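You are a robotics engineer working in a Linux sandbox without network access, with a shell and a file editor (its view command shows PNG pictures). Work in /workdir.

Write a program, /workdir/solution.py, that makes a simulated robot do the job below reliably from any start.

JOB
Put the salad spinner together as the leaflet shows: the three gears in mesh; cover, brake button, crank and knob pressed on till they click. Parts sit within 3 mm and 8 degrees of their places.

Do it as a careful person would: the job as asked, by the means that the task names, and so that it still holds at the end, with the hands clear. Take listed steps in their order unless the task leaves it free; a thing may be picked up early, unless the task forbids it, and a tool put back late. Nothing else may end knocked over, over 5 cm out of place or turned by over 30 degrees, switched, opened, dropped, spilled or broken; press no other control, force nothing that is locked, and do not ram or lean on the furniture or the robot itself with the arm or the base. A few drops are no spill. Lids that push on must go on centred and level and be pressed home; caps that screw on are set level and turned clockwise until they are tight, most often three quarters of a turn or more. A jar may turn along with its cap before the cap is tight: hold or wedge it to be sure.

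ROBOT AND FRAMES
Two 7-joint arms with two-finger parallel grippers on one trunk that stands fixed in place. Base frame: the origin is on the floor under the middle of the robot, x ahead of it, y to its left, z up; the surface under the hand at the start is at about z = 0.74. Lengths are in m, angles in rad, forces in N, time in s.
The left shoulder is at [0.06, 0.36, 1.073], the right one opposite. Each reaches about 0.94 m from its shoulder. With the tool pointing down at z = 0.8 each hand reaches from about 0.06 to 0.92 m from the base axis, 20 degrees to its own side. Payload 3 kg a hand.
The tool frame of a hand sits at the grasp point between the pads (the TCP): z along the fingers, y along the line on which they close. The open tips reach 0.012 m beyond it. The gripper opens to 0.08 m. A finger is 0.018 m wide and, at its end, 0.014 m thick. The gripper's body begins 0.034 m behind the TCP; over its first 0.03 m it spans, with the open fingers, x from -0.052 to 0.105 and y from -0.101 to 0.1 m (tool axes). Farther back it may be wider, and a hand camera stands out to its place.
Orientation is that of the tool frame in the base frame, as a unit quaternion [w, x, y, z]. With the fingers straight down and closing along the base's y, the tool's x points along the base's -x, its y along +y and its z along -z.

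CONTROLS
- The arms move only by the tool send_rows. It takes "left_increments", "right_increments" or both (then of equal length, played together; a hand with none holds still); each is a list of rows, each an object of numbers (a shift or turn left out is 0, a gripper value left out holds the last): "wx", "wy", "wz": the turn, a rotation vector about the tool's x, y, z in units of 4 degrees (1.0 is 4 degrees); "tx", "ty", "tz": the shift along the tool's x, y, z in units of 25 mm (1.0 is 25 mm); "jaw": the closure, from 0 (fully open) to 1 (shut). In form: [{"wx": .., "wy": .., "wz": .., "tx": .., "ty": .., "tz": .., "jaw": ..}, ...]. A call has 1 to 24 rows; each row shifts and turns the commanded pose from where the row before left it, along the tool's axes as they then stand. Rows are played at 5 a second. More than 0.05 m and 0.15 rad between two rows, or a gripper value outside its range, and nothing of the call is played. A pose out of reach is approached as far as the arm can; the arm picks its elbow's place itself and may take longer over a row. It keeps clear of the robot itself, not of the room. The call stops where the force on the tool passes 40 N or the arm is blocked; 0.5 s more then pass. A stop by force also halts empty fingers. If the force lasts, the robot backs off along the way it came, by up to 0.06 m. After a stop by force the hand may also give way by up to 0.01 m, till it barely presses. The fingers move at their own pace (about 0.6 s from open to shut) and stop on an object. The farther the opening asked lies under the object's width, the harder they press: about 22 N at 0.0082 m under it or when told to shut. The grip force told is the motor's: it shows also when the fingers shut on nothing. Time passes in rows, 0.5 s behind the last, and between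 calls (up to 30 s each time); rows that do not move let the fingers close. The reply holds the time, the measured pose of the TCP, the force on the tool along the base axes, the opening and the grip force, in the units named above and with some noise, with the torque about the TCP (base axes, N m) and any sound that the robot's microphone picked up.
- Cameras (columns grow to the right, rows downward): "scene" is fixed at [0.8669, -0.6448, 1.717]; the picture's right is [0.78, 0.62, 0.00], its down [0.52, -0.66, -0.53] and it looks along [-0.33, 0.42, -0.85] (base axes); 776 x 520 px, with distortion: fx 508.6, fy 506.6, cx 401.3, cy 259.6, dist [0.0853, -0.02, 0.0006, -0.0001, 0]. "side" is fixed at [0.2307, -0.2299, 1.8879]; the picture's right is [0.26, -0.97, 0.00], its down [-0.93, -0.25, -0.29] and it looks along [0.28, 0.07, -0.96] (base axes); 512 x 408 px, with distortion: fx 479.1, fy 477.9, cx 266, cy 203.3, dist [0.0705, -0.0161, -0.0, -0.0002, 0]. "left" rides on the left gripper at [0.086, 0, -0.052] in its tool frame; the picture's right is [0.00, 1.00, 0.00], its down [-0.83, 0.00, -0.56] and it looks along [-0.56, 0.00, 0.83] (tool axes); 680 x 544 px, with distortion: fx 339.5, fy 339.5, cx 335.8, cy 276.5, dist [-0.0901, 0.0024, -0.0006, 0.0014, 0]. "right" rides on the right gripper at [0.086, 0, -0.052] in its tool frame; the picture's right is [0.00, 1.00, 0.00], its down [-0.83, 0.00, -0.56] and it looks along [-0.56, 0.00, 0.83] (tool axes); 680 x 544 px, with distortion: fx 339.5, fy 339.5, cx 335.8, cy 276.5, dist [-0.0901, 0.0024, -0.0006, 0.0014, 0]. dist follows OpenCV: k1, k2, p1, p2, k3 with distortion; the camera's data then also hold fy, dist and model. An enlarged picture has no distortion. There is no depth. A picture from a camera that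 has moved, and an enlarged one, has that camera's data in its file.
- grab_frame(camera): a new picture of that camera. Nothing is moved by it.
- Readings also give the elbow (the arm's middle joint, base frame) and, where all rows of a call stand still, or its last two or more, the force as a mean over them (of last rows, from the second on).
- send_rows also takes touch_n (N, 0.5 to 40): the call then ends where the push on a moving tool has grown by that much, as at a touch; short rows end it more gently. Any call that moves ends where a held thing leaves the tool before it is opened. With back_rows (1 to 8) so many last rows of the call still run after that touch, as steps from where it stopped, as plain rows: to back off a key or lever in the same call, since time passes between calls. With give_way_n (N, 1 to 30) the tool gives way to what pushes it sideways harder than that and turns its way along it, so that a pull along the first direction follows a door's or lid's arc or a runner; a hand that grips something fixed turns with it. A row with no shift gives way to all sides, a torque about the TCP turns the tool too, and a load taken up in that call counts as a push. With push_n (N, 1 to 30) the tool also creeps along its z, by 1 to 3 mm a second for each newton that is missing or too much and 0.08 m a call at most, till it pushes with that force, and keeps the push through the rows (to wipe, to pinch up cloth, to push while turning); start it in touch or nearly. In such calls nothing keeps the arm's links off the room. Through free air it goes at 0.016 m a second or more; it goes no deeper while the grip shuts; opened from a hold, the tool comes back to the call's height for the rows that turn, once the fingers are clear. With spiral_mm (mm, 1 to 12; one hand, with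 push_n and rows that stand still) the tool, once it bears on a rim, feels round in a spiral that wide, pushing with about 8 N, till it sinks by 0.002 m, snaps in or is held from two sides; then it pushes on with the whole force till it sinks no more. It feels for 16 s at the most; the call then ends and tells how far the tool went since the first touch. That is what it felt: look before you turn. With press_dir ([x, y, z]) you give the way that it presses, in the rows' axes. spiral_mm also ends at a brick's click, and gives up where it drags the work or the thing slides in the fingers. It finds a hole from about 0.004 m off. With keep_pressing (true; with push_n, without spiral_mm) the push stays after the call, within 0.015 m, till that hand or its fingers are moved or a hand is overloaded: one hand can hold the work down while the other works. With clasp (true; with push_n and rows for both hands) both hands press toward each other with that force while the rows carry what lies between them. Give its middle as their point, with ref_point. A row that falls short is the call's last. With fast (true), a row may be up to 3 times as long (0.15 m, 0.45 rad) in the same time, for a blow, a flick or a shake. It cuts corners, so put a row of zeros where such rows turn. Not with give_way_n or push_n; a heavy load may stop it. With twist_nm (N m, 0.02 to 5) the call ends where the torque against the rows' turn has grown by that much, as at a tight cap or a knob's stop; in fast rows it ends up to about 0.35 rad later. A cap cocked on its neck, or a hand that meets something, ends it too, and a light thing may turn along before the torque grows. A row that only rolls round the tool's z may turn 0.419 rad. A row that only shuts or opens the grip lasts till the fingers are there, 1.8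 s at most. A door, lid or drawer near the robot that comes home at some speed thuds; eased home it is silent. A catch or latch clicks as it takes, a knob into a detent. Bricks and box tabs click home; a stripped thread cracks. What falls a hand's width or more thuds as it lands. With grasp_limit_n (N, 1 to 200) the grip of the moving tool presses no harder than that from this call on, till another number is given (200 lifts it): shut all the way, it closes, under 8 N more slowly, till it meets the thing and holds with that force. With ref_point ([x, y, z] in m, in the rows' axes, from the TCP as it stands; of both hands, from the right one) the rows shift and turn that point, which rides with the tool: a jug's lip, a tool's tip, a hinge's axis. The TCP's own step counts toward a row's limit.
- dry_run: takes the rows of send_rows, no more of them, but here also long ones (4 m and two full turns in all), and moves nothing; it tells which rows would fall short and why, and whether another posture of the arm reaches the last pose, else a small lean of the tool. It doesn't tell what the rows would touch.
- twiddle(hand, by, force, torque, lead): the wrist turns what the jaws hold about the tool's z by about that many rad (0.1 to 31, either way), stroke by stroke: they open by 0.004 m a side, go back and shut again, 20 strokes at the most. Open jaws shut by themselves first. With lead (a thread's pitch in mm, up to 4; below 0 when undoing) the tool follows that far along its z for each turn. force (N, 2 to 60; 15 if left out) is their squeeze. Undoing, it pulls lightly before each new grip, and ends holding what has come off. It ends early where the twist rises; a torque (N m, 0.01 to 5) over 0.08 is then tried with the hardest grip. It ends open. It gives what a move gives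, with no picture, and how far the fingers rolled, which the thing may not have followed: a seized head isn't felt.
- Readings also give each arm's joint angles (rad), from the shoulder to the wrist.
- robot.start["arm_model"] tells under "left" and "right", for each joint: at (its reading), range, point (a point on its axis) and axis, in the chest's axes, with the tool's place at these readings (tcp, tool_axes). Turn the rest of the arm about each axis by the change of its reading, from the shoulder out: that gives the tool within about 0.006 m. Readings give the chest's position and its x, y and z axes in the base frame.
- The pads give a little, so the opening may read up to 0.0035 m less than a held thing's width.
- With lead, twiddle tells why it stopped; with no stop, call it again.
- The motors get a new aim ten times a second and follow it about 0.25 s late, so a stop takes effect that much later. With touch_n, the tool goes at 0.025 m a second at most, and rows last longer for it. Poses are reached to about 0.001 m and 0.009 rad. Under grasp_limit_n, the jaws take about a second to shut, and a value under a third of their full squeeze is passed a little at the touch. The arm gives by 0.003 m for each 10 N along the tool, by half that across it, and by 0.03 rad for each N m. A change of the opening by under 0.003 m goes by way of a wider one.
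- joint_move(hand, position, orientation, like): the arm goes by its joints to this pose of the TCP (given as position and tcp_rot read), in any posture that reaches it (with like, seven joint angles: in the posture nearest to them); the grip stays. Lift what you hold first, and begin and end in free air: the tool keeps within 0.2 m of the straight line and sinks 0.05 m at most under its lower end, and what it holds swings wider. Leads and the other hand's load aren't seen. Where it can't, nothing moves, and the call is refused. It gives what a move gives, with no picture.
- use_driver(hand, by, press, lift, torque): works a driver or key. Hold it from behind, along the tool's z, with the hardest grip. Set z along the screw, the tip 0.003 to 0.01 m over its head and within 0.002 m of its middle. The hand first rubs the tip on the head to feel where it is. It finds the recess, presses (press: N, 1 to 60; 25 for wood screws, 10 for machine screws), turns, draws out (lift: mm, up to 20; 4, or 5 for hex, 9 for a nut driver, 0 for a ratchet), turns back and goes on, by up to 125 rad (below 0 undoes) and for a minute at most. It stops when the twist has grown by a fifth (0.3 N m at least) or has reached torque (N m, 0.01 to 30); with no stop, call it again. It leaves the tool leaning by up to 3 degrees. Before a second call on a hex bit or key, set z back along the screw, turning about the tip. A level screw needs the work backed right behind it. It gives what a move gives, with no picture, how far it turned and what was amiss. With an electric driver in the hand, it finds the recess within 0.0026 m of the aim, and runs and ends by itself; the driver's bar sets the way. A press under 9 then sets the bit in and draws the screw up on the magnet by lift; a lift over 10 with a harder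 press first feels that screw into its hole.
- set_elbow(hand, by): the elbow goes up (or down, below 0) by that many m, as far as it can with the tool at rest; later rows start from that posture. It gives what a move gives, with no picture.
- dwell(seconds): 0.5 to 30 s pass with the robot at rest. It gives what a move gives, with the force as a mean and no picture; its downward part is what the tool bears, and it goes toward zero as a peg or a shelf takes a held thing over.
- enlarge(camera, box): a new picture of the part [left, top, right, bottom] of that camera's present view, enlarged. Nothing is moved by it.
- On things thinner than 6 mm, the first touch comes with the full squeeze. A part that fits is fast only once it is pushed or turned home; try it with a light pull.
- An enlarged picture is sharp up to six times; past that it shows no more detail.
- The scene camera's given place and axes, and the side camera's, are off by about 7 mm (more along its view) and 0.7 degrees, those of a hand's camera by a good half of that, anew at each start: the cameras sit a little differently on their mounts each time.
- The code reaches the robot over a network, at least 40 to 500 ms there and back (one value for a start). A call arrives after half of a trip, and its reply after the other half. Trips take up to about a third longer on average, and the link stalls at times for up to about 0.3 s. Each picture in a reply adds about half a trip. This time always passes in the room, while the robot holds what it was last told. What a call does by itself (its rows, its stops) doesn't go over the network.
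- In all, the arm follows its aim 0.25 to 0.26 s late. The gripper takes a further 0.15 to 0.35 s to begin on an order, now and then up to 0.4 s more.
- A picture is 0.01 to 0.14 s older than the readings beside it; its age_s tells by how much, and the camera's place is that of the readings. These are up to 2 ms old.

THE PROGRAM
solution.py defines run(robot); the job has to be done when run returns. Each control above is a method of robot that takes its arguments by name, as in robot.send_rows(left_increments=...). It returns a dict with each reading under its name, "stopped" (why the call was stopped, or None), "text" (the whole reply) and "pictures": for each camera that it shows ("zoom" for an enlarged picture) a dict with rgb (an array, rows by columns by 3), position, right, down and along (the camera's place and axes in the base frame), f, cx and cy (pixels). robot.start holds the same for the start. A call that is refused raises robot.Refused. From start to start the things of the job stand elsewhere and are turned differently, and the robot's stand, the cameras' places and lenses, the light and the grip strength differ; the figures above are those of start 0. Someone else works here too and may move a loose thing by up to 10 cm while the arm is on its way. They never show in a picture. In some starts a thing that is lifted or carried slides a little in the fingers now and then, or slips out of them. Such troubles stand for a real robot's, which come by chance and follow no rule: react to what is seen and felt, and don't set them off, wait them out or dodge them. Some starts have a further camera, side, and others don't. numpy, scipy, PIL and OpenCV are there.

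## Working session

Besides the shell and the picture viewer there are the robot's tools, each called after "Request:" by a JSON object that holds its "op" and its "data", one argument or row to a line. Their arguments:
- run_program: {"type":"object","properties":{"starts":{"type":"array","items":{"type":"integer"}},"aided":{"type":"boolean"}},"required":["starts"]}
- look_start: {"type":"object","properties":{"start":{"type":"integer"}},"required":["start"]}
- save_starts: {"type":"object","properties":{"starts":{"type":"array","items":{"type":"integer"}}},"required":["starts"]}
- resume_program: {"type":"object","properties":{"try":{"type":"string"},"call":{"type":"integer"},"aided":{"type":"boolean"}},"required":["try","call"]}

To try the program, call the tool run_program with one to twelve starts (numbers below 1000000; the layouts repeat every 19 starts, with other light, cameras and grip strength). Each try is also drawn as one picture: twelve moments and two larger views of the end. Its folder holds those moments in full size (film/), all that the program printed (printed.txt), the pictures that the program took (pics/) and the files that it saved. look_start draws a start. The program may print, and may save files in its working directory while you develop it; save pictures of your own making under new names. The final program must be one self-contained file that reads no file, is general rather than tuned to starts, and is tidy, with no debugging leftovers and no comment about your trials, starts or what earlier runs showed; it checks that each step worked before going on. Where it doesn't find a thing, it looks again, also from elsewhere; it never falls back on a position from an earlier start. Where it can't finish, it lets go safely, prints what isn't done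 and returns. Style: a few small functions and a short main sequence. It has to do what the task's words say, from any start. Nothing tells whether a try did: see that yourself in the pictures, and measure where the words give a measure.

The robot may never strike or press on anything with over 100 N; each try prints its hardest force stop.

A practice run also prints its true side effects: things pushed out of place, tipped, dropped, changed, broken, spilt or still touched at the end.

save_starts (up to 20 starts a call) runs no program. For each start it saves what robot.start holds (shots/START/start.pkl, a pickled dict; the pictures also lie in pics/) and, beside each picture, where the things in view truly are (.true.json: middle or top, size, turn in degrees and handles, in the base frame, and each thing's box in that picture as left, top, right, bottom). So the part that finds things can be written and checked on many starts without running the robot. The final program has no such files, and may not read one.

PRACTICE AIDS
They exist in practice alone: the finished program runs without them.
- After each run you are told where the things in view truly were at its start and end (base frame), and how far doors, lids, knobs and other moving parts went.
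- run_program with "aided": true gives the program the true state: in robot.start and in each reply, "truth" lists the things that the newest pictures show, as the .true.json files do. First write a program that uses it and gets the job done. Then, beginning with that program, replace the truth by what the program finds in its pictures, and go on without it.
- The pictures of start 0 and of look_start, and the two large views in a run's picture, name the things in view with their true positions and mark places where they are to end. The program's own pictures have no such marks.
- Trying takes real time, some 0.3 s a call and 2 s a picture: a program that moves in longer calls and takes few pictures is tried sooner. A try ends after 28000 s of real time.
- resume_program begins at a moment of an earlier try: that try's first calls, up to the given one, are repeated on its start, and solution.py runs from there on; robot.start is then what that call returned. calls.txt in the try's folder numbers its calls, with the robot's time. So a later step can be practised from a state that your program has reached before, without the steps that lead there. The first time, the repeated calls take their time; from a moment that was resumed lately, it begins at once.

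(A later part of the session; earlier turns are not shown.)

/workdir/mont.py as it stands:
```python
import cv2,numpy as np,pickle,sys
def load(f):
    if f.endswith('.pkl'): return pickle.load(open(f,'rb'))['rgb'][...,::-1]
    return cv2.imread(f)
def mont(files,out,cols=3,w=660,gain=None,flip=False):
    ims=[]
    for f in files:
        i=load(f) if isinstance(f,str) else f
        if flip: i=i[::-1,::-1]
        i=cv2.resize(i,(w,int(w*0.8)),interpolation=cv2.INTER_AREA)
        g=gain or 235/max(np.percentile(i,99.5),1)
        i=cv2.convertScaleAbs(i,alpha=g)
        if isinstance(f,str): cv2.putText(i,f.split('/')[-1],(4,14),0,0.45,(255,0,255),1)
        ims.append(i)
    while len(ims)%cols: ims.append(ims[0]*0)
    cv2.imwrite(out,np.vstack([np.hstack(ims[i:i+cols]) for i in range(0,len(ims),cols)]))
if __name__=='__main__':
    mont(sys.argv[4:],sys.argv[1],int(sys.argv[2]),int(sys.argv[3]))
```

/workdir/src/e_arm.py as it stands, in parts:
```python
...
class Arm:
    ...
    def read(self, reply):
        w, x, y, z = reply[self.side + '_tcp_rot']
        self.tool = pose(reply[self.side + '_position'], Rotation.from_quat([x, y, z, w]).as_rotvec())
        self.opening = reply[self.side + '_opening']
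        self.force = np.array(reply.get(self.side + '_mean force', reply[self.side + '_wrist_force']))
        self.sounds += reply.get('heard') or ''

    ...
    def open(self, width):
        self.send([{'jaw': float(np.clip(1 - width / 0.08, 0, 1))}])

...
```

```bash
cd /workdir && cat src/c_fit.py src/g_search.py src/f_survey.py
```

```text
# ---------------------------------------------------------------- pictures and edge fitting

SURE, SEEN = 0.46, 0.33  # shares of a model's edges that a good fit and a passable fit find
HUES = {'red': (-5, 25, 0.3), 'blue': (122, 25, 0.2), 'green': (-127, 15, 0.3), 'yellow': (-78, 14, 0.42),
        'wood': (-50, 24, 0.11)}  # angle, tolerance and least strength of the chroma


class View:
    """A hand camera's picture. Its pose follows the arm's calibration of the camera's mount."""

    def __init__(self, picture, arm):
        self.rgb = np.ascontiguousarray(picture['rgb'])
        self.f, self.centre = picture['f'], np.array([picture['cx'], picture['cy']])
        self.size = np.array(self.rgb.shape[1::-1])
        self.image = np.log(cv2.GaussianBlur(self.rgb.astype(np.float32), (0, 0), 1.0) + 20)
        self.edges = edge_field(self.image, 0.0035)
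        self.arm, self.tool = arm, arm.tool.copy()
        axes = np.column_stack([picture[k] for k in ('right', 'down', 'along')])
        self.tool[:3, :3] = Rotation.from_matrix(axes @ MOUNT[:3, :3].T).as_matrix()
        self.covers = [(Shape(fingers(arm.opening - MM, 0.8), step=50), self.tool)]
        self.fields = {}

    @property
    def T(self):
        return self.tool @ self.arm.mount

    def project(self, points):
        local = apply(inv(self.T), points)
        return self.centre + self.f * local[..., :2] / np.maximum(local[..., 2:], 1e-3)

    def ray(self, pixels):
        flat = (np.asarray(pixels, float) - self.centre) / self.f
        return np.concatenate([flat, np.ones_like(flat[..., :1])], -1) @ self.T[:3, :3].T

    def on_plane(self, pixels, height):
        rays = self.ray(pixels)
        return self.T[:3, 3] + rays * (height - self.T[2, 3]) / np.minimum(rays[..., 2:], -1e-3)

    def inside(self, pixels, margin=3):
        return ((pixels > margin) & (pixels < self.size - 1 - margin)).all(-1)

    def scale(self, point):
        """Pixels to a metre at this point."""
        return self.f / apply(inv(self.T), point)[..., 2]

    def visible(self, points):
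        shown = self.inside(self.project(points))
        for shape, T in self.covers:
            shown[shown] = ~shape.hides(apply(inv(T), points[shown]), apply(inv(T), self.T[:3, 3]))
        return shown

    def tinted(self, image, hue):
        """Where an image from this camera has the hue, measured against the table's colour."""
        u, v = np.moveaxis(chroma(image) - self.arm.grey, -1, 0)
        angle, within, strength = HUES[hue]
        return (u * u + v * v > strength ** 2) & (np.abs(wrap(np.arctan2(v, u) - angle * DEG)) < within * DEG)

    def field(self, cell, hue):
        """The picture in cells of so many pixels: its edge field, and whether it has the hue (1) or not (-1)."""
        if (cell, hue) not in self.fields:
            small, edges = (cv2.resize(x, None, fx=1 / cell, fy=1 / cell, interpolation=cv2.INTER_AREA)
                            for x in (self.image, self.edges))
            edges = cv2.GaussianBlur(edges, (0, 0), 0.8) * max(1, cell / 2)
            edges /= np.maximum(1, np.linalg.norm(edges, axis=2, keepdims=True))
            colour = 2.0 * self.tinted(small, hue) - 1 if hue else np.zeros(small.shape[:2])
            self.fields[cell, hue] = np.dstack([edges, colour]).astype(np.float32)
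        return self.fields[cell, hue]


def chroma(image):
    return image[..., ::2] - image[..., 1:2]


def doubled(vectors):
    """Plane vectors with their angles doubled, so that opposite ones agree."""
    x, y = vectors[..., 0], vectors[..., 1]
    return np.stack([x * x - y * y, 2 * x * y], -1)


def edge_field(image, faint):
    """For each pixel on a sharp edge, the direction across it as a unit vector of twice the angle."""
    image = cv2.GaussianBlur(image, (0, 0), 1.0)
    field = doubled(np.stack([cv2.Sobel(image, cv2.CV_32F, *d, scale=1 / 8) for d in ((1, 0), (0, 1))], -1)).sum(2)
    strength = np.linalg.norm(field, axis=2) ** 0.5
    sharp = np.maximum(strength - cv2.GaussianBlur(strength, (0, 0), 4), 0) ** 2
    return field * (sharp / (sharp + faint ** 2) / (strength ** 2 + 1e-9))[..., None]


def sample(image, pixels):
    pixels = pixels.astype(np.float32)
    return cv2.remap(image, pixels[..., 0], pixels[..., 1], cv2.INTER_LINEAR, borderMode=cv2.BORDER_REPLICATE)


def model_edges(shape, T, view):
    """The shape's visible edge points: indices, places, pixels and normals in the picture."""
    index, _ = shape.seen(apply(inv(T), view.T[:3, 3]))
    points = apply(T, shape.points[index])
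    pixels = view.project(points)
    along = view.project(points + shape.tangents[index] @ T[:3, :3].T * 1e-4) - pixels
    keep = view.visible(points) & (np.linalg.norm(along, axis=1) > 0.25e-4 * view.scale(points))
    return index[keep], points[keep], pixels[keep], unit(along[keep])[:, ::-1] * (1, -1)


def nearest_edges(view, pixels, normals, spread):
    """For each pixel, how far along its normal the likeliest picture edge lies, and how clear it is."""
    steps = np.arange(-int(2.5 * spread) - 3, int(2.5 * spread) + 4)
    line = pixels[:, None] + steps[:, None] * normals[:, None]
    beside = normals[:, None, ::-1] * (1.5, -1.5)
    profile = sum(sample(view.image, line + k * beside) for k in (-1, 0, 1)) / 3
    slope = np.linalg.norm(profile[:, 2:] - profile[:, :-2], axis=2) / 2
    before, here, after = slope[:, :-2], slope[:, 1:-1], slope[:, 2:]
    along = np.maximum((sample(view.edges, line[:, 2:-2]) * doubled(normals)[:, None]).sum(2), 0)
    clear = np.where((here >= before) & (here > after), along ** 3, 0)
    best = np.argmax(clear * here ** 0.25 * np.exp(-0.5 * (steps[2:-2] / spread) ** 2), 1)
    pick = np.arange(len(pixels)), best
    bend = np.minimum(before[pick] - 2 * here[pick] + after[pick], -1e-6)
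    return steps[2:-2][best] + np.clip((before[pick] - after[pick]) / (2 * bend), -0.5, 0.5), clear[pick]


def best_shift(shape, T, view, pixels, normals, reach, grain):
    """The shift in pixels that lays the shape's edges and colour best on the picture, and its score."""
    scale = view.scale(apply(T, shape.middle))
    cell = max(1, round(grain * scale))
    cells = ((pixels + 0.5) // cell).astype(int)
    low, size, steps = cells.min(0), np.ptp(cells, axis=0) + 1, int(reach * scale / cell) + 1
    edges, filled = np.zeros((size[1], size[0], 2), np.float32), np.zeros(size[::-1], np.float32)
    np.add.at(edges, tuple((cells - low).T[::-1]), doubled(normals) / len(cells))
    for solid in shape.solids if shape.hue else ():
        outline = cv2.convexHull(np.int32(view.project(apply(T, solid.reshape(-1, 3))) // cell - low))
        cv2.fillConvexPoly(filled, outline, 0.3 * (cell / scale / shape.radius) ** 2)
    window = cv2.warpAffine(view.field(cell, shape.hue), np.c_[np.eye(2), steps - low], tuple(int(n) for n in size + 2 * steps))
    _, score, _, at = cv2.minMaxLoc(cv2.matchTemplate(window, np.dstack([edges, filled]), cv2.TM_CCORR))
    return (np.array(at) - steps) * cell, score


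def pixel_motion(view, points, normals):
    """How a shift of each point moves its pixel along the normal."""
    local = apply(inv(view.T), points)
    flat = local[:, :2] / local[:, 2:]
    return np.c_[normals, -(normals * flat).sum(1)] * (view.f / local[:, 2:]) @ view.T[:3, :3].T


def edge_fit(shape, T, view, reach, spread):
    """Normal equations for a step of the shape's pose and of the camera's mount, and the share of edges found."""
    _, points, pixels, normals = model_edges(shape, T, view)
    if len(points) < 8:
        return np.zeros((12, 12)), np.zeros(12), 0.0
    scale = view.scale(points.mean(0))
    width = max(1.2, spread * scale)
    shift = best_shift(shape, T, view, pixels, normals, reach, spread / 1.5)[0] if reach else np.zeros(2)
    offset, clear = nearest_edges(view, pixels + shift, normals, width)
    moved = pixel_motion(view, points, normals)
    local = moved @ view.T[:3, :3]
    J = np.c_[moved, np.cross(points - T[:3, 3], moved), -local, -np.cross(apply(inv(view.T), points), local)]
    weight = clear / (1 + (offset / (0.6 * width)) ** 2) ** 2 * 40 / len(points) / (0.5 + 0.05 * MM * scale) ** 2
    found = np.mean(clear ** 0.5 * (np.abs(offset) < 1 + 0.15 * MM * scale))
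    return J.T @ (J * weight[:, None]), J.T @ (weight * (offset + normals @ shift)), found


def refine(shape, T, views, reach=0.0, doubt=(30, 30, 30, 20, 20, 20), calibrate=False):
    """Fits the pose T to the pictures' edges; returns it with the share of the edges found.

    reach: how far to look for the shape as a whole. doubt: how far T may be off, in mm and degrees.
    """
    start, arm = T, views[0].arm
    stiff = 1 / (np.array([*doubt, 3, 3, 6, 0.5, 0.5, 0.5]) * np.tile(np.repeat([MM, DEG], 3), 2)) ** 2
    free = slice(12 if calibrate else 6)
    wide = 0.8 * MM + shape.radius / 35
    rounds = [(reach, wide), (reach / 2, wide), *((0, s) for s in np.geomspace(wide, 0.3 * MM, 6)), (0, 0.3 * MM)]
    for far, spread in rounds:
        H, b, found = (sum(x) for x in zip(*(edge_fit(shape, T, view, far, spread) for view in views)))
        mount = inv(MOUNT) @ arm.mount
        off = np.r_[T[:3, 3] - start[:3, 3], turn_of(T @ inv(start)), mount[:3, 3], turn_of(mount)]
        step = np.linalg.solve((H + np.diag(stiff))[free, free], (b - stiff * off)[free])
        T = pose(T[:3, 3] + step[:3], step[3:6]) @ pose(turn=turn_of(T))
        if calibrate:
            arm.mount = arm.mount @ pose(step[6:9], step[9:])
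    return T, found / len(views)


def slide(shape, T, views, reach, grain):
    """Shifts T to where the shape's edges, blurred by grain, lie best on the pictures; returns a score and the pose."""
    middle = apply(T, shape.middle)
    motions, shifts, score = [], [], 0
    for view in views:
        _, _, pixels, normals = model_edges(shape, T, view)
        if len(pixels) < 8:
            return 0, T
        scale = view.scale(middle)
        shift, match = best_shift(shape, T, view, pixels, normals, reach, grain)
        motions.append(pixel_motion(view, np.array([middle, middle]), np.eye(2)) / scale)
        shifts.append(shift / scale)
        score += match / len(views)
    J, shifts = np.concatenate(motions), np.concatenate(shifts)
    step = np.linalg.solve(J.T @ J + 1e-3 * np.eye(3), J.T @ shifts)
    return score / (1 + (np.linalg.norm(J @ step - shifts) / (6 * grain)) ** 2), pose(step) @ T


def polish(shape, T, views, reach=0.0, **options):
    """Refines the pose again and again while that finds more edges."""
    T, found = refine(shape, T, views, reach, **options)
    for _ in range(4):
        again, more = refine(shape, T, views, **options)
        if more < found + 0.02:
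            break
        T, found = again, more
    return T, found


def attitudes(tilt, turns):
    """Rotations with this tilt to all sides and these turns about the part's own axis."""
    sides = np.linspace(0, 2 * np.pi, max(1, round(24 * np.sin(tilt) ** 0.7)), endpoint=False)
    return [spin(side) @ pose(turn=(tilt, 0, 0)) @ spin(turn * DEG - side) for side in sides for turn in turns]


def best_twin(part, T, views, **options):
    """The best fit among the poses in which the part looks nearly as it does at T."""
    grain = 0.35 * MM + part.shape.radius / 100
    twins = sorted((slide(part.shape, T @ twin, views, 0, grain) for twin in part.twins), key=first, reverse=True)
    return max((polish(part.shape, T, views, **options) for _, T in twins[:2]), key=second)


def search(part, views, spot):
    """Finds a part's pose near a spot with no guess of its attitude; returns it with the share of edges found."""
    shape = part.shape
    grain = 0.7 * MM + shape.radius / 50
    fits = []
    for tilt in (t for t in (0, 10, 20, 33, 48, 90, 180, 62, 76, 105, 120, 135, 150, 165) if t <= part.most_tilt):
        guesses = [pose(spot) @ R @ pose(-shape.middle) for R in attitudes(tilt * DEG, part.turns)]
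        for _, T in sorted((slide(shape, T, views, 0.025, grain) for T in guesses), key=first, reverse=True)[:2]:
            fits.append(best_twin(part, polish(shape, T, views)[0], views))
        if max(found for _, found in fits) > SURE:
            break
    return max(fits, key=second)


# ---------------------------------------------------------------- the survey of the table

CORNER, EXTENT, CELL = np.array([0.1, -0.85]), np.array([1.1, 1.7]), 2 * MM


def plan_view(view, height):
    """The picture redrawn as a map of the level plane at this height; rows run along x."""
    cells = np.float32([(100, 150), (750, 150), (750, 400), (100, 400)])
    pixels = view.project(np.c_[CORNER + CELL * cells[:, ::-1], np.full(4, height)]).astype(np.float32)
    size = tuple(int(n) for n in EXTENT[::-1] / CELL)
    return cv2.warpPerspective(view.image, cv2.getPerspectiveTransform(pixels, cells), size, borderValue=(np.nan,) * 3)


def table_chroma(view):
    u, v = chroma(plan_view(view, TABLE)[100:400:4, 175:675:4]).T
    return np.array([np.nanpercentile(u, 35), np.nanpercentile(v, 70)], np.float32)


def likeness(view, level, hue, radius, height):
    """A map of how much each place looks like a patch of this hue or, without a hue, like a ring."""
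    plan = plan_view(view, level + height * MM)
    r = radius * MM / CELL
    y, x = np.mgrid[-int(r) - 12:int(r) + 13, -int(r) - 12:int(r) + 13]
    away = np.hypot(x, y) + 1e-6
    if hue:
        inner, outer = away <= r, np.abs(away - r - 9) < 3
        return cv2.filter2D(view.tinted(plan, hue).astype(np.float32), -1, inner / inner.sum() - outer / outer.sum())
    field = np.nan_to_num(edge_field(plan, 0.006))
    ring = np.exp(-0.5 * ((away - r) / 1.3) ** 2)
    kernels = np.array([x * x - y * y, 2 * x * y]) * ring / ring.sum() / away ** 2
    return sum(cv2.filter2D(field[..., k], -1, kernels[k]) for k in (0, 1))


def likely_spots(part, views, levels, count=5):
    """Where the part's middle may be, likeliest first. levels: heights that it may lie at, each with a map of weights."""
    maps = []
    for level, weight in levels:
        each = np.sort([sum(likeness(view, level, *mark) for mark in part.marks) for view in views], axis=0)
        maps.append(each[-3:].mean(0) * weight)
    best, level = np.max(maps, axis=0), np.argmax(maps, axis=0)
    spots = []
    while len(spots) < count and best.max() > 0.08:
        i, j = np.unravel_index(best.argmax(), best.shape)
        spots.append(np.array([*CORNER + CELL * np.array([i, j]), levels[level[i, j]][0] + part.shape.middle[2]]))
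        cv2.circle(best, (int(j), int(i)), int(part.shape.radius / CELL) + 5, 0, -1)
    return spots


def board_outlines(views):
    """The corners of the wooden boards on the table."""
    plans = [plan_view(view, TABLE + BOARD) for view in views]
    votes = sum(view.tinted(plan, 'wood') - 0.5 * np.isfinite(plan[..., 0]) for view, plan in zip(views, plans))
    wood = cv2.morphologyEx(np.uint8(votes > 0), cv2.MORPH_OPEN, np.ones((9, 9)))
    boxes = [cv2.minAreaRect(o) for o in cv2.findContours(wood, cv2.RETR_EXTERNAL, cv2.CHAIN_APPROX_SIMPLE)[0]]
    return [CORNER + CELL * cv2.boxPoints(b)[:, ::-1] for b in boxes if 0.2 < min(b[1]) * CELL and max(b[1]) * CELL < 0.4]


def printed_points(views):
    """Points of any printed or patterned surface that two of the pictures share."""
    sift = cv2.SIFT_create(contrastThreshold=0.02)
    found = [(view, *sift.detectAndCompute(view.rgb, None)) for view in views]
    points = []
    for (a, keys_a, codes_a), (b, keys_b, codes_b) in itertools.combinations(found, 2):
        for best, second in cv2.BFMatcher().knnMatch(codes_a, codes_b, k=2):
            if best.distance < 0.8 * second.distance:
                rays = np.array([a.ray(keys_a[best.queryIdx].pt), -b.ray(keys_b[best.trainIdx].pt)])
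                depths, miss, *_ = np.linalg.lstsq(rays.T, b.T[:3, 3] - a.T[:3, 3], rcond=0.05)
                if miss.size and miss[0] < 0.015 ** 2:
                    points.append(a.T[:3, 3] + depths[0] * rays[0])
    return np.reshape(points, (-1, 3))


def leaflet_pose(views):
    """The pose of the leaflet, from the slanted plane that most printed points lie in; None if there is none."""
    points = printed_points(views)
    points = points[np.abs(points[:, 2] - TABLE - 0.15) < 0.125] - (0, 0, TABLE)
    best = np.zeros((0, 3)), 0
    for yaw in np.arange(-45, 45) * DEG:
        feet = apply(spin(-yaw), points) - np.outer(points[:, 2], (np.tan(30 * DEG), 0, 1))
        near = np.abs(feet[:, :1] - feet[:, 0]) < 6 * MM
        if near.sum(1).max(initial=0) > len(best[0]):
            best = feet[near[near.sum(1).argmax()]], yaw
    feet, yaw = best
    if len(feet) < 15:
        return None
    low, high = np.percentile(feet[:, 1], (3, 97))
    guesses = [spin(yaw) @ pose((np.median(feet[:, 0]), y, TABLE)) for y in np.linspace(high - 0.21, low + 0.21, 20)]
    return max(guesses, key=lambda T: sum(slide(LEAFLET, T, [view], 8 * MM, 4 * MM)[0] for view in views))
```

```bash
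cd /workdir && cat fake.py && cat dev.py && cat devload.py && cat ed.py && cat tr.sh && ls runs | tail -30
```

```text
# kinematic fake robot for smoke tests of the planner (no pictures)
exec(open('dev.py').read())
import json
SHAPES={p.name:p for p in (BOWL,*STEPS)}
class Fake:
    Refused=RuntimeError
    def __init__(s,k):
        s.start=pickle.load(open(f'shots/{k}/start.pkl','rb')); s.state=dict(s.start); s.n=0
    def dry_run(s,**k): return {'text':'ok'}
    def send_rows(s,**k):
        side='left' if 'left_increments' in k else 'right'; w,x,y,z=s.state[side+'_tcp_rot']
        T=pose(s.state[side+'_position'],Rotation.from_quat([x,y,z,w]).as_rotvec())
        for r in k[side+'_increments']:
            t=np.array([r.get('t'+c,0) for c in 'xyz'])*.025; w=np.array([r.get('w'+c,0) for c in 'xyz'])*4*DEG
            assert np.linalg.norm(t)<.05 and np.linalg.norm(w)<.15,(t,w)
            T=T@pose(t,w); s.n+=1
            if 'jaw' in r: s.state[side+'_opening']=.08*(1-r['jaw'])
        x,y,z,w=Rotation.from_matrix(T[:3,:3]).as_quat(); s.state[side+'_position']=T[:3,3]; s.state[side+'_tcp_rot']=[w,x,y,z]
        return dict(s.state)
Arm.picture=lambda s,p,r: type('V',(),dict(T=s.tool@MOUNT))
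def world(k):
    rb=Fake(k); b=Bench(rb); tr={}
    for f in glob.glob(f'shots/{k}/**/*.true.json',recursive=True):
        j=json.load(open(f)); j=j['things'] if isinstance(j,dict) and 'things' in j else j
        for t in j: tr[t['name'],round(t['centre'][1],2)]=t
    for (n,_),t in tr.items():
        T=pose((*t['centre'][:2],t['foot_top_z'][0]),(0,0,t['yaw']*DEG))
        if n=='prep board': b.boards.append(apply(T,np.c_[SQUARE*(.168,.131),[0]*4])[:,:2])
        elif 'leaflet' in n: b.leaflet=T@spin(np.pi/2)@pose((-.099,0,0))
        else:
            p=next(p for p in SHAPES.values() if NAMES.get(p.name,p.name)==n)
            if t['tilt']>3: T[2,3]=.752
            b.note(p,T@pose((-.017,0,0)) if p is CRANK else T)
    return rb,b
if __name__=='__main__':
  for k in map(int,sys.argv[1:]):
    rb,b=world(k); s=f'{k}:'; t=time.time()
    for p in STEPS:
        try:
            arm,h,g,turn=plan(b,p)
            if turn is None:
                s+=f' {p.name} RELAY {g[:2,3]}'; b.note(p,g); arm,h,g,turn=plan(b,p)
            assert turn is not None
        except (Setback,AssertionError): s+=' FAIL'; b.note(p,seat_of(b,p,0)); b.stack.append(p); continue
        T=b.poses[p]; s+=f' {p.name[:3]}:{arm.side[0]}{tilt_of(h.tool@DOWN)/DEG:.0f}/{h.tool[2,3]*1000-3.5-p.grips[0][0][2,3]*1000:.0f}'
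        b.travel(arm,rise(.035)@T@h.tool); arm.move(T@h.tool); del b.poses[p]; arm.open(h.width)
        b.travel(arm,rise((p.sink+25)*MM)@g@h.tool,apply(inv(h.tool),p.shape.cloud)); b.note(p,g); 
        b.look(arm,b.hints[p],.07,p); b.stack.append(p)
    print(s,rb.n//5,'s','%.0f'%(time.time()-t),flush=True)
import sys,pickle,os,glob,time
for f in sorted(glob.glob('/workdir/src/[a-y]_*.py'),key=lambda f:'abdcgefhijklmnopqrstuvwxyz'.index(os.path.basename(f)[0])): exec(compile(open(f).read(),f,'exec'))
from devload import *
from mont import mont
np.set_printoptions(precision=2,suppress=True,linewidth=200)
NAMES={'lid':'spinner lid','disc':'drive disc','bowl':'spinner bowl','basket':'spinner basket','small gear':'small gear','idler gear':'idler gear','large gear':'large gear','cover':'gear cover','button':'brake button','knob':'spinner knob','crank':'spinner crank','leaflet':'spinner leaflet'}
def S(T): return f'{T[:3,3]*1000} yaw {yaw_of(T)/DEG:.1f} tilt {tilt_of(T)/DEG:.2f}'
class FakeRobot:
    def __init__(s,start): s.start=start
class Run:
    def __init__(s,d):
        s.dir=d; s.A=load_log(d); st=dict(s.A[0]['r']); st['pictures']={c:pic(s.A[0],c) for c in ('left','right')}
        s.arms={k:Arm(FakeRobot(st),k) for k in ('left','right')}
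        s.truth={}
        for k,a in s.arms.items():
            vs=s.views('survey',k); a.grey=table_chroma(vs[0]) if vs else np.float32([.11,-.25])
        for e in s.A:
            for t in e['r'].get('truth',[]): s.truth.setdefault(t['name'],t)
    def view(s,i):
        e=s.A[i]; side=e['args']['camera']; j=i
        while side+'_position' not in s.A[j]['r']: j-=1
        a=s.arms[side]; a.read(s.A[j]['r']); v=View(pic(e),a); v.i=i; return v
    def views(s,tag,side=None): return [s.view(e['i']) for e in s.A if e['tag']==tag and e['call']=='enlarge' and side in(None,e['args']['camera'])]
    def pose(s,n):
        t=s.truth[NAMES[n]]; T=pose((*t['centre'][:2],t['foot_top_z'][0]),(0,0,t['yaw']*DEG))
        return T@pose((-.017,0,0)) if n=='crank' else T
def runs(n): return sorted(glob.glob(f'/workdir/runs/{n:03d}_*'))
def overlay(view,items,r=7):
    im=view.rgb[...,::-1].copy(); im=cv2.convertScaleAbs(im,alpha=235/np.percentile(im,99.5))
    for sh,T in items:
        for u in model_edges(sh,T,view)[2]: cv2.circle(im,tuple(np.rint(u*8).astype(int)),r,(255,0,255),-1,cv2.LINE_AA,3)
    return im
import pickle,glob,cv2,numpy as np,os
def rundir(run):
    return run if isinstance(run,str) else glob.glob(f'/workdir/runs/{run:03d}_*')[0]
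def load_log(run):
    d=rundir(run)
    log=pickle.load(open(d+'/log.pkl','rb'))
    files=[f for f in sorted(glob.glob(d+'/pics/*.png'),key=lambda f:int(os.path.basename(f).split('_')[0])) if not os.path.basename(f).startswith('000_')]
    need=sum(len(r['pictures']) for n,k,r,t in log[1:])
    files=files[len(files)-need:]
    out=[]
    for i,(n,k,r,tag) in enumerate(log):
        for c,p in r['pictures'].items(): p['file']=f'{d}/pics/000_{c}.png' if i==0 else files.pop(0)
        out.append(dict(i=i,call=n,args=k,r=r,tag=tag))
    return out
def pic(e,c=None):
    c=c or list(e['r']['pictures'])[0]
    p=dict(e['r']['pictures'][c]); p['rgb']=cv2.imread(p['file'])[...,::-1].copy(); return p
def sub(f,a,b):
    f='/workdir/src/'+f+'.py' if '.' not in f else f
    s=open(f).read(); assert s.count(a)==1,(f,s.count(a),a); open(f,'w').write(s.replace(a,b))
def between(f,a,b,new):
    f='/workdir/src/'+f+'.py' if '.' not in f else f
    s=open(f).read(); i=s.index(a); j=s.index(b,i) if b else len(s); open(f,'w').write(s[:i]+new+s[j:])
#!/bin/sh
# tr.sh RUN START [before] [after] : context of setbacks
grep -B${3:-3} -A${4:-0} -E '!!|Traceback|Error' runs/$1_start$2/trace.txt | sed -E 's/the force on the tool changed.*/F/; s/true tilt/tt/; s/ +/ /g; s/stopped in row/row/' | cut -c1-175
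002_start3
003_start3
004_start3
005_start6
006_start3
007_start190
007_start191
007_start192
007_start194
007_start198
007_start199
007_start200
007_start201
007_start202
007_start204
007_start205
007_start207
008_start0
008_start1
008_start3
008_start6
009_start3
010_start10
010_start11
010_start12
010_start14
010_start18
010_start2
010_start8
010_start9
```

```bash
cd /workdir && cat > t16.py <<'E'
exec(open('dev.py').read())
import sys
for st in sys.argv[2:]:
    L=pickle.load(open(f'runs/{sys.argv[1]}_start{st}/log.pkl','rb'))
    print('start',st)
    last={}
    for i,(n,k,r,t) in enumerate(L):
        for s in ('left','right'):
            if s+'_increments' in k and n=='send_rows':
                q=np.array(r[s+'_joint angles']); p=np.array(r[s+'_position'])
                if s not in last or np.abs(q[[0,2]]-last[s][[0,2]]).max()>0.6:
                    print(i,s[0],t,p,q,np.array(r[s+'_elbow'])); last[s]=q
E
python3 t16.py 010 9 | cut -c1-170 | head -70; python3 - <<'E'
import pickle
s=pickle.load(open('/workdir/shots/0/start.pkl','rb'))
print(s['arm_model']['left'])
print(s.keys())
E
```

```text
start 9
1 l survey [0.45 0.2  1.1 ] [ 0.32 -0.25  0.02  2.24  0.1   1.41  0.31] [0.06 0.36 1.4 ]
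8 r survey [ 0.45 -0.2   1.1 ] [ 0.15 -0.24  0.18  2.23  0.13  1.42  0.29] [ 0.06 -0.34  1.4 ]
31 l calibrate [0.35 0.5  1.05] [ 0.22 -0.86 -0.63  2.75 -0.5   1.19 -0.03] [-0.12  0.45  1.33]
39 r calibrate [ 0.74 -0.46  0.91] [-0.51  0.74  0.36  1.46  0.11  1.12 -2.01] [ 0.31 -0.46  1.26]
45 r calibrate [ 0.62 -0.31  0.92] [ 0.1   0.2  -0.01  2.34 -0.14  0.34  0.31] [ 0.2  -0.35  1.37]
72 r find large gear [0.48 0.   0.88] [ 0.78  0.3  -0.06  2.26 -0.16  0.48  0.86] [ 0.19 -0.24  1.35]
80 r find brake button [ 0.35 -0.5   1.05] [-0.56 -0.71  0.1   2.78  0.08  1.07 -0.53] [-0.06 -0.28  1.37]
82 l find brake button [0.66 0.28 0.88] [ 2.46 -0.77 -2.17  1.85 -0.84  1.11 -0.37] [0.3  0.46 1.27]
87 l find brake button [0.35 0.5  1.05] [ 0.52 -1.09 -0.85  2.73 -0.75  1.37  0.2 ] [-0.13  0.54  1.27]
96 l find small gear [0.66 0.28 0.88] [ 2.4  -0.84 -2.07  1.83 -0.93  1.19 -0.32] [0.3  0.49 1.25]
101 l find cover [0.35 0.5  1.05] [ 0.54 -1.11 -0.87  2.72 -0.76  1.4   0.22] [-0.13  0.55  1.26]
112 r find crank [ 0.53 -0.38  0.87] [-1.03  0.24  0.92  2.48 -0.12  0.56 -1.77] [ 0.18 -0.43  1.37]
120 r transfer basket [ 0.35 -0.5   1.05] [-0.72 -0.72  0.26  2.77  0.2   1.09 -0.62] [-0.04 -0.24  1.36]
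123 l pick basket [0.83 0.23 0.85] [ 2.79 -1.23 -2.23  1.07 -0.87  1.15  0.2 ] [0.38 0.4  1.13]
135 l insert basket [0.77 0.03 0.91] [ 2.85 -1.5  -1.6   1.19 -1.53  1.4   0.37] [0.39 0.37 1.09]
169 l inspect basket [0.35 0.5  1.05] [ 0.83 -1.44 -0.97  2.67 -0.98  1.71  0.43] [-0.1   0.63  1.16]
174 r inspect basket [ 0.65 -0.13  0.92] [-0.    0.44  0.42  1.94 -0.4   0.73  1.01] [ 0.26 -0.33  1.33]
176 l survey [0.45 0.2  1.1 ] [ 1.73 -0.75 -1.15  2.21 -0.47  1.54  0.87] [0.16 0.54 1.33]
178 l survey [0.74 0.3  1.1 ] [ 2.55 -0.89 -1.91  1.13 -0.75  1.76  0.44] [0.32 0.44 1.25]
180 l survey [0.5  0.5  1.09] [ 1.38 -0.72 -1.35  2.   -0.63  1.72  0.24] [0.1  0.57 1.32]
182 l survey [0.35 0.5  1.05] [ 0.68 -1.25 -0.93  2.69 -0.86  1.53  0.33] [-0.12  0.59  1.22]
283 l survey [0.45 0.2  1.1 ] [ 1.49 -0.48 -1.    2.22 -0.25  1.45  0.65] [0.12 0.48 1.37]
285 l survey [0.74 0.3  1.1 ] [ 2.6  -0.77 -2.11  1.16 -0.58  1.68  0.38] [0.31 0.43 1.27]
287 l survey [0.5  0.5  1.09] [ 1.55  0.2  -1.89  2.03  0.07  1.5  -0.39] [0.14 0.32 1.39]
301 r find disc [0.69 0.08 0.88] [ 0.61  0.83  0.05  1.37 -0.46  0.8   1.29] [ 0.29 -0.19  1.22]
316 r insert disc [ 0.72 -0.15  0.88] [-0.34  0.75  0.69  1.77 -0.4   0.63 -0.66] [ 0.33 -0.4   1.26]
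376 r transfer small gear [ 0.35 -0.5   1.05] [-0.47 -0.7   0.02  2.77  0.01  1.08 -0.46] [-0.07 -0.29  1.37]
379 l pick small gear [0.67 0.27 0.85] [ 0.86  0.61 -0.69  2.07  0.98  0.5  -0.99] [0.25 0.22 1.29]
412 r pick idler gear [0.51 0.13 0.85] [ 0.38  0.63  0.48  2.03  0.4   0.13 -1.07] [ 0.27 -0.24  1.28]
423 r insert idler gear [ 0.73 -0.17  0.9 ] [-0.24  0.63  0.51  1.84  0.35  0.51 -1.38] [ 0.31 -0.38  1.29]
445 r pick large gear [0.52 0.   0.85] [ 0.67  0.41 -0.02  2.2  -0.49  0.34  0.59] [ 0.22 -0.24  1.33]
475 r inspect large gear [ 0.72 -0.23  0.98] [-0.16  0.53  0.39  1.61 -0.08  1.09 -1.87] [ 0.29 -0.37  1.31]
497 l survey [0.35 0.5  1.05] [ 0.17 -0.84 -0.58  2.75 -0.46  1.19 -0.06] [-0.12  0.44  1.34]
502 r survey [ 0.51 -0.5   1.09] [-0.02 -0.05 -0.24  2.03 -0.1   1.5  -0.23] [ 0.12 -0.38  1.39]
524 r insert cover [ 0.71 -0.16  0.95] [ 0.61  0.57 -0.37  1.63  0.24  1.   -0.31] [ 0.27 -0.25  1.3 ]
548 r pick brake button [ 0.63 -0.62  0.85] [-0.01  0.61 -0.45  1.9   0.39  0.73 -1.42] [ 0.3  -0.39  1.29]
560 r insert brake button [ 0.75 -0.1   0.9 ] [ 0.62  0.79 -0.35  1.37  0.29  1.03 -0.51] [ 0.3  -0.22  1.24]
{'at': [0.43057, -0.05742, 0.07906, 2.215, 0.00541, 0.98402, 0.50632], 'range': [[-2.86234, 2.86234], [-1.72788, 1.72788], [-2.86234, 2.86234], [0.10472, 3.03687], [-2.86234, 2.86234], [-0.57596, 3.12414], [-3.64774, 2.07694]], 'point': [[0.06, 0.36, 0.0], [0.06, 0.36, 0.0], [0.0435, 0.3676, 0.3155], [0.1154, 0.3274, 0.3202], [0.4347, 0.1497, 0.1762], [0.4347, 0.1497, 0.1762], [0.5116, 0.107, 0.0692]], 'axis': [[0.0, 0.0, -1.0], [0.4175, 0.9087, 0.0], [0.0522, -0.024, -0.9983], [0.4878, 0.8729, 0.0045], [-0.7281, 0.404, 0.5538], [0.4852, 0.8744, 0.0], [0.0001, 0.0, 1.0]], 'slides': [False, False, False, False, False, False, False], 'tcp': [0.5116,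 0.107, -0.0308], 'tool_axes': [[-1.0, 0.0003, 0.0001], [0.0003, 1.0, 0.0], [-0.0001, 0.0, -1.0]]}
dict_keys(['stopped', 'text', 'clock', 'left_position', 'left_tcp_rot', 'left_wrist_force', 'left_ft_torque', 'left_opening', 'left_finger_force', 'left_joint angles', 'left_elbow', 'right_position', 'right_tcp_rot', 'right_wrist_force', 'right_ft_torque', 'right_opening', 'right_finger_force', 'right_joint angles', 'right_elbow', 'chest position', 'chest axes', 'pictures', 'arm_model'])
```

```bash
cd /workdir && ls runs/010_start14 runs/010_start14/film && cat v/summ.txt | cut -c1-400 | head -40
```

```text
runs/010_start14:
calls.txt
film
film.png
fits.pkl
log.pkl
pics
printed.txt
solution.py
trace.txt

runs/010_start14/film:
00_0s.png
01_21s.png
02_51s.png
03_99s.png
04_131s.png
05_168s.png
06_211s.png
07_261s.png
08_324s.png
09_448s.png
10_553s.png
11_670s.png
--- 0 [0.5117, 0.1069, 1.0421] [0.4994, -0.286, 1.0418] [-0.0, -0.0001, 1.0732] ['scene', 'right', 'left', 'side'] [ 0.8669 -0.6448  1.717 ]
  spinner bowl     [0.596, -0.099, 0.784] [0.169, 0.169, 0.088] -89.0 0 [0.74, 0.828] 
  spinner basket   [0.656, 0.299, 0.786] [0.147, 0.147, 0.068] -14.0 0 [0.752, 0.82] 
  drive disc       [0.667, 0.09, 0.775] [0.137, 0.137, 0.046] -180.0 0 [0.752, 0.798] 
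  spinner lid      [0.632, -0.307, 0.768] [0.174, 0.174, 0.032] -176.0 0 [0.752, 0.784] 
  small gear       [0.418, 0.33, 0.744] [0.025, 0.026, 0.009] -113.0 0 [0.74, 0.749] 
  idler gear       [0.452, 0.071, 0.754] [0.03, 0.03, 0.009] -156.0 48 [0.736, 0.771] 
  large gear       [0.519, 0.118, 0.772] [0.047, 0.047, 0.04] 176.0 0 [0.752, 0.792] 
  gear cover       [0.666, -0.553, 0.769] [0.105, 0.083, 0.038] -113.0 9 [0.74, 0.798] 
  brake button     [0.541, -0.526, 0.763] [0.022, 0.022, 0.022] 44.0 0 [0.752, 0.774] 
  spinner crank    [0.441, -0.102, 0.753] [0.056, 0.022, 0.026] -64.0 0 [0.74, 0.766] 
  spinner knob     [0.557, -0.448, 0.766] [0.024, 0.024, 0.028] 38.0 0 [0.752, 0.78] 
  prep board       [0.59, 0.179, 0.746] [0.336, 0.262, 0.012] -91.0 0 [0.74, 0.752] 
  prep board       [0.587, -0.37, 0.746] [0.336, 0.262, 0.012] -91.0 0 [0.74, 0.752] 
  spinner leaflet  [0.873, -0.023, 0.873] [0.42, 0.193, 0.265] -93.0 0 [0.74, 1.005] 
--- 1 [0.5632, 0.2695, 1.0618] [0.4965, -0.2344, 1.0982] [0.0001, 0.0001, 1.073] ['scene', 'right', 'left', 'side'] [ 0.2627 -1.4407  1.8526]
  spinner bowl     [0.589, 0.005, 0.784] [0.169, 0.169, 0.088] -90.0 0 [0.74, 0.828] 
  spinner basket   [0.641, 0.426, 0.786] [0.147, 0.147, 0.068] 77.0 0 [0.752, 0.82] 
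  drive disc       [0.634, 0.191, 0.775] [0.137, 0.137, 0.046] -90.0 0 [0.752, 0.798] 
  spinner lid      [0.626, -0.193, 0.768] [0.174, 0.174, 0.032] -90.0 0 [0.752, 0.784] 
  small gear       [0.427, 0.372, 0.744] [0.025, 0.026, 0.009] -28.0 0 [0.74, 0.749] 
  idler gear       [0.453, 0.454, 0.752] [0.03, 0.03, 0.009] 22.0 39 [0.739, 0.766] 
  large gear       [0.437, 0.075, 0.76] [0.047, 0.047, 0.04] 38.0 0 [0.74, 0.78] 
  gear cover       [0.714, -0.405, 0.769] [0.105, 0.083, 0.038] -55.0 9 [0.74, 0.798] 
  brake button     [0.458, -0.309, 0.763] [0.022, 0.022, 0.022] -102.0 0 [0.752, 0.774] 
  spinner crank    [0.404, -0.112, 0.753] [0.056, 0.022, 0.026] -74.0 0 [0.74, 0.766] 
  spinner knob     [0.411, -0.237, 0.752] [0.024, 0.024, 0.028] -99.0 90 [0.737, 0.767] 
  prep board       [0.584, 0.281, 0.746] [0.336, 0.262, 0.012] -90.0 0 [0.74, 0.752] 
  prep board       [0.584, -0.271, 0.746] [0.336, 0.262, 0.012] -90.0 0 [0.74, 0.752] 
--- 2 [0.528, 0.234, 1.0638] [0.5823, -0.3079, 1.0715] [0.0001, -0.0001, 1.073] ['scene', 'right', 'left', 'side'] [ 0.2535 -0.7485  1.6195]
  spinner bowl     [0.486, -0.094, 0.784] [0.169, 0.169, 0.088] -94.0 0 [0.74, 0.828] 
  spinner basket   [0.58, 0.351, 0.786] [0.147, 0.147, 0.068] -46.0 0 [0.752, 0.82] 
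  drive disc       [0.533, 0.132, 0.775] [0.137, 0.137, 0.046] 28.0 0 [0.752, 0.798] 
  spinner lid      [0.526, -0.293, 0.768] [0.174, 0.174, 0.032] -90.0 0 [0.752, 0.784] 
  small gear       [0.328, 0.104, 0.744] [0.025, 0.026, 0.009] 49.0 0 [0.74, 0.749] 
  idler gear       [0.302, 0.26, 0.745] [0.03, 0.03, 0.009] 75.0 0 [0.74, 0.749] 
  large gear       [0.388, 0.368, 0.767] [0.047, 0.047, 0.04] 64.0 20 [0.737, 0.797] 
  gear cover       [0.631, -0.479, 0.768] [0.105, 0.083, 0.038] 179.0 11 [0.74, 0.797] 
  brake button     [0.616, -0.172, 0.751] [0.022, 0.022, 0.022] 111.0 0 [0.74, 0.762] 
  spinner crank    [0.295, -0.204, 0.753] [0.056, 0.022, 0.026] -43.0 0 [0.74, 0.766] 
```

```bash
cd /workdir && python3 mont.py v/a.png 3 620 shots/1/pics/000_scene.png shots/5/pics/000_scene.png shots/9/pics/000_scene.png shots/13/pics/000_scene.png shots/14/pics/000_scene.png shots/17/pics/000_scene.png && echo ok; sed -n 1,400p v/summ.txt | grep -E '^---|bowl|button|knob|crank|small|idler|large|leaflet' | awk '{ if ($1=="---") printf "\n%s: ", $2; else print }' | sed -E 's/ +/ /g; s/\[0\.[0-9]+, 0\.[0-9]+, 0\.[0-9]+\] (-?[0-9.]+) ([0-9]+) \[.*/ y\1 t\2/; s/spinner //; s/ gear//; s/brake //; s/, 0\.[78][0-9]*\]/]/' | tr '\n' ' ' | sed -E 's/ ([0-9]+): /\n\1: /g' | sed -E 's/ y-?[0-9.]+//g; s/ +/ /g'
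```

```text
ok

0: bowl [0.596, -0.099] t0 small [0.418, 0.33] t0 idler [0.452, 0.071] t48 large [0.519, 0.118] t0 button [0.541, -0.526] t0 crank [0.441, -0.102] t0 knob [0.557, -0.448] t0 leaflet [0.873, -0.023] t0 
1: bowl [0.589, 0.005] t0 small [0.427, 0.372] t0 idler [0.453, 0.454] t39 large [0.437, 0.075] t0 button [0.458, -0.309] t0 crank [0.404, -0.112] t0 knob [0.411, -0.237] t90 
2: bowl [0.486, -0.094] t0 small [0.328, 0.104] t0 idler [0.302, 0.26] t0 large [0.388, 0.368] t20 button [0.616, -0.172] t0 crank [0.295, -0.204] t0 knob [0.391, -0.313] t0 leaflet [0.783, -0.134] t0 
3: bowl [0.546, -0.044] t0 small [0.412, 0.449] t0 idler [0.385, 0.397] t0 large [0.451, 0.133] t0 button [0.696, -0.287] t0 crank [0.363, -0.033] t0 knob [0.518, -0.522] t0 leaflet [0.828, -0.062] t0 
4: bowl [0.639, -0.095] t0 small [0.45, 0.096] t0 idler [0.475, 0.035] t0 large [0.514, 0.386] t0 button [0.486, -0.488] t0 crank [0.467, -0.243] t0 knob [0.557, -0.337] t0 
5: bowl [0.618, -0.102] t0 small [0.425, 0.224] t0 idler [0.488, 0.069] t0 large [0.396, 0.035] t0 button [0.741, -0.441] t0 crank [0.399, -0.401] t0 knob [0.491, -0.26] t0 leaflet [0.848, -0.179] t0 
6: bowl [0.631, -0.043] t0 small [0.757, 0.466] t0 idler [0.493, -0.024] t0 large [0.504, 0.255] t0 button [0.738, -0.377] t0 crank [0.448, -0.258] t0 knob [0.556, -0.169] t0 leaflet [0.931, -0.073] t0 
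7: bowl [0.595, -0.037] t0 small [0.398, 0.277] t0 idler [0.413, 0.173] t0 large [0.447, -0.052] t0 button [0.395, -0.234] t0 crank [0.453, -0.356] t0 knob [0.594, -0.412] t0 
8: bowl [0.68, -0.045] t0 small [0.561, 0.265] t0 idler [0.547, -0.098] t0 large [0.568, 0.41] t30 button [0.501, -0.271] t0 crank [0.54, -0.263] t0 knob [0.66, -0.395] t0 leaflet [0.985, -0.099] t0 
9: bowl [0.72, -0.15] t0 small [0.671, 0.267] t0 idler [0.511, 0.136] t0 large [0.527, 0.004] t16 button [0.633, -0.623] t0 crank [0.515, -0.336] t0 knob [0.506, -0.253] t0 
10: bowl [0.641, 0.002] t0 small [0.497, 0.123] t54 idler [0.447, 0.242] t0 large [0.478, 0.378] t16 button [0.459, -0.046] t0 crank [0.514, -0.471] t0 knob [0.468, -0.37] t90 leaflet [0.924, -0.042] t0 
11: bowl [0.689, -0.045] t0 small [0.583, 0.279] t0 idler [0.547, 0.139] t28 large [0.596, 0.434] t0 button [0.472, -0.192] t52 crank [0.534, -0.271] t16 knob [0.53, -0.47] t0 
12: bowl [0.486, -0.033] t0 small [0.696, 0.267] t0 idler [0.294, 0.182] t0 large [0.334, -0.074] t0 button [0.365, -0.306] t0 crank [0.302, -0.194] t0 knob [0.362, -0.476] t0 leaflet [0.763, -0.003] t0 
13: bowl [0.677, -0.005] t0 small [0.501, 0.328] t0 idler [0.691, 0.441] t0 large [0.572, 0.428] t0 button [0.529, 0.11] t0 crank [0.502, 0.053] t0 knob [0.802, -0.378] t0 
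14: bowl [0.526, -0.143] t0 small [0.348, -0.002] t0 idler [0.408, -0.015] t0 large [0.364, 0.174] t0 button [0.676, -0.175] t0 crank [0.376, -0.322] t13 knob [0.386, -0.564] t0 leaflet [0.814, -0.065] t0 
15: bowl [0.583, -0.148] t0 small [0.404, 0.136] t0 idler [0.48, 0.242] t0 large [0.41, -0.135] t0 button [0.427, -0.457] t0 crank [0.441, -0.295] t19 knob [0.511, -0.474] t0 
16: bowl [0.687, 0.058] t0 small [0.677, 0.45] t0 idler [0.659, 0.395] t0 large [0.552, 0.026] t0 button [0.506, -0.369] t0 crank [0.832, -0.351] t0 knob [0.642, -0.384] t0 
17: bowl [0.631, 0.099] t0 small [0.462, 0.326] t0 idler [0.54, 0.291] t0 large [0.452, 0.199] t0 button [0.462, -0.055] t0 crank [0.788, -0.298] t16 knob [0.568, -0.368] t0 
18: bowl [0.535, -0.091] t0 small [0.465, 0.278] t0 idler [0.368, -0.081] t0 large [0.344, -0.155] t0 button [0.371, -0.462] t0 crank [0.529, -0.565] t0 knob [0.39, -0.351] t0 leaflet [0.803, -0.1] t0 
```

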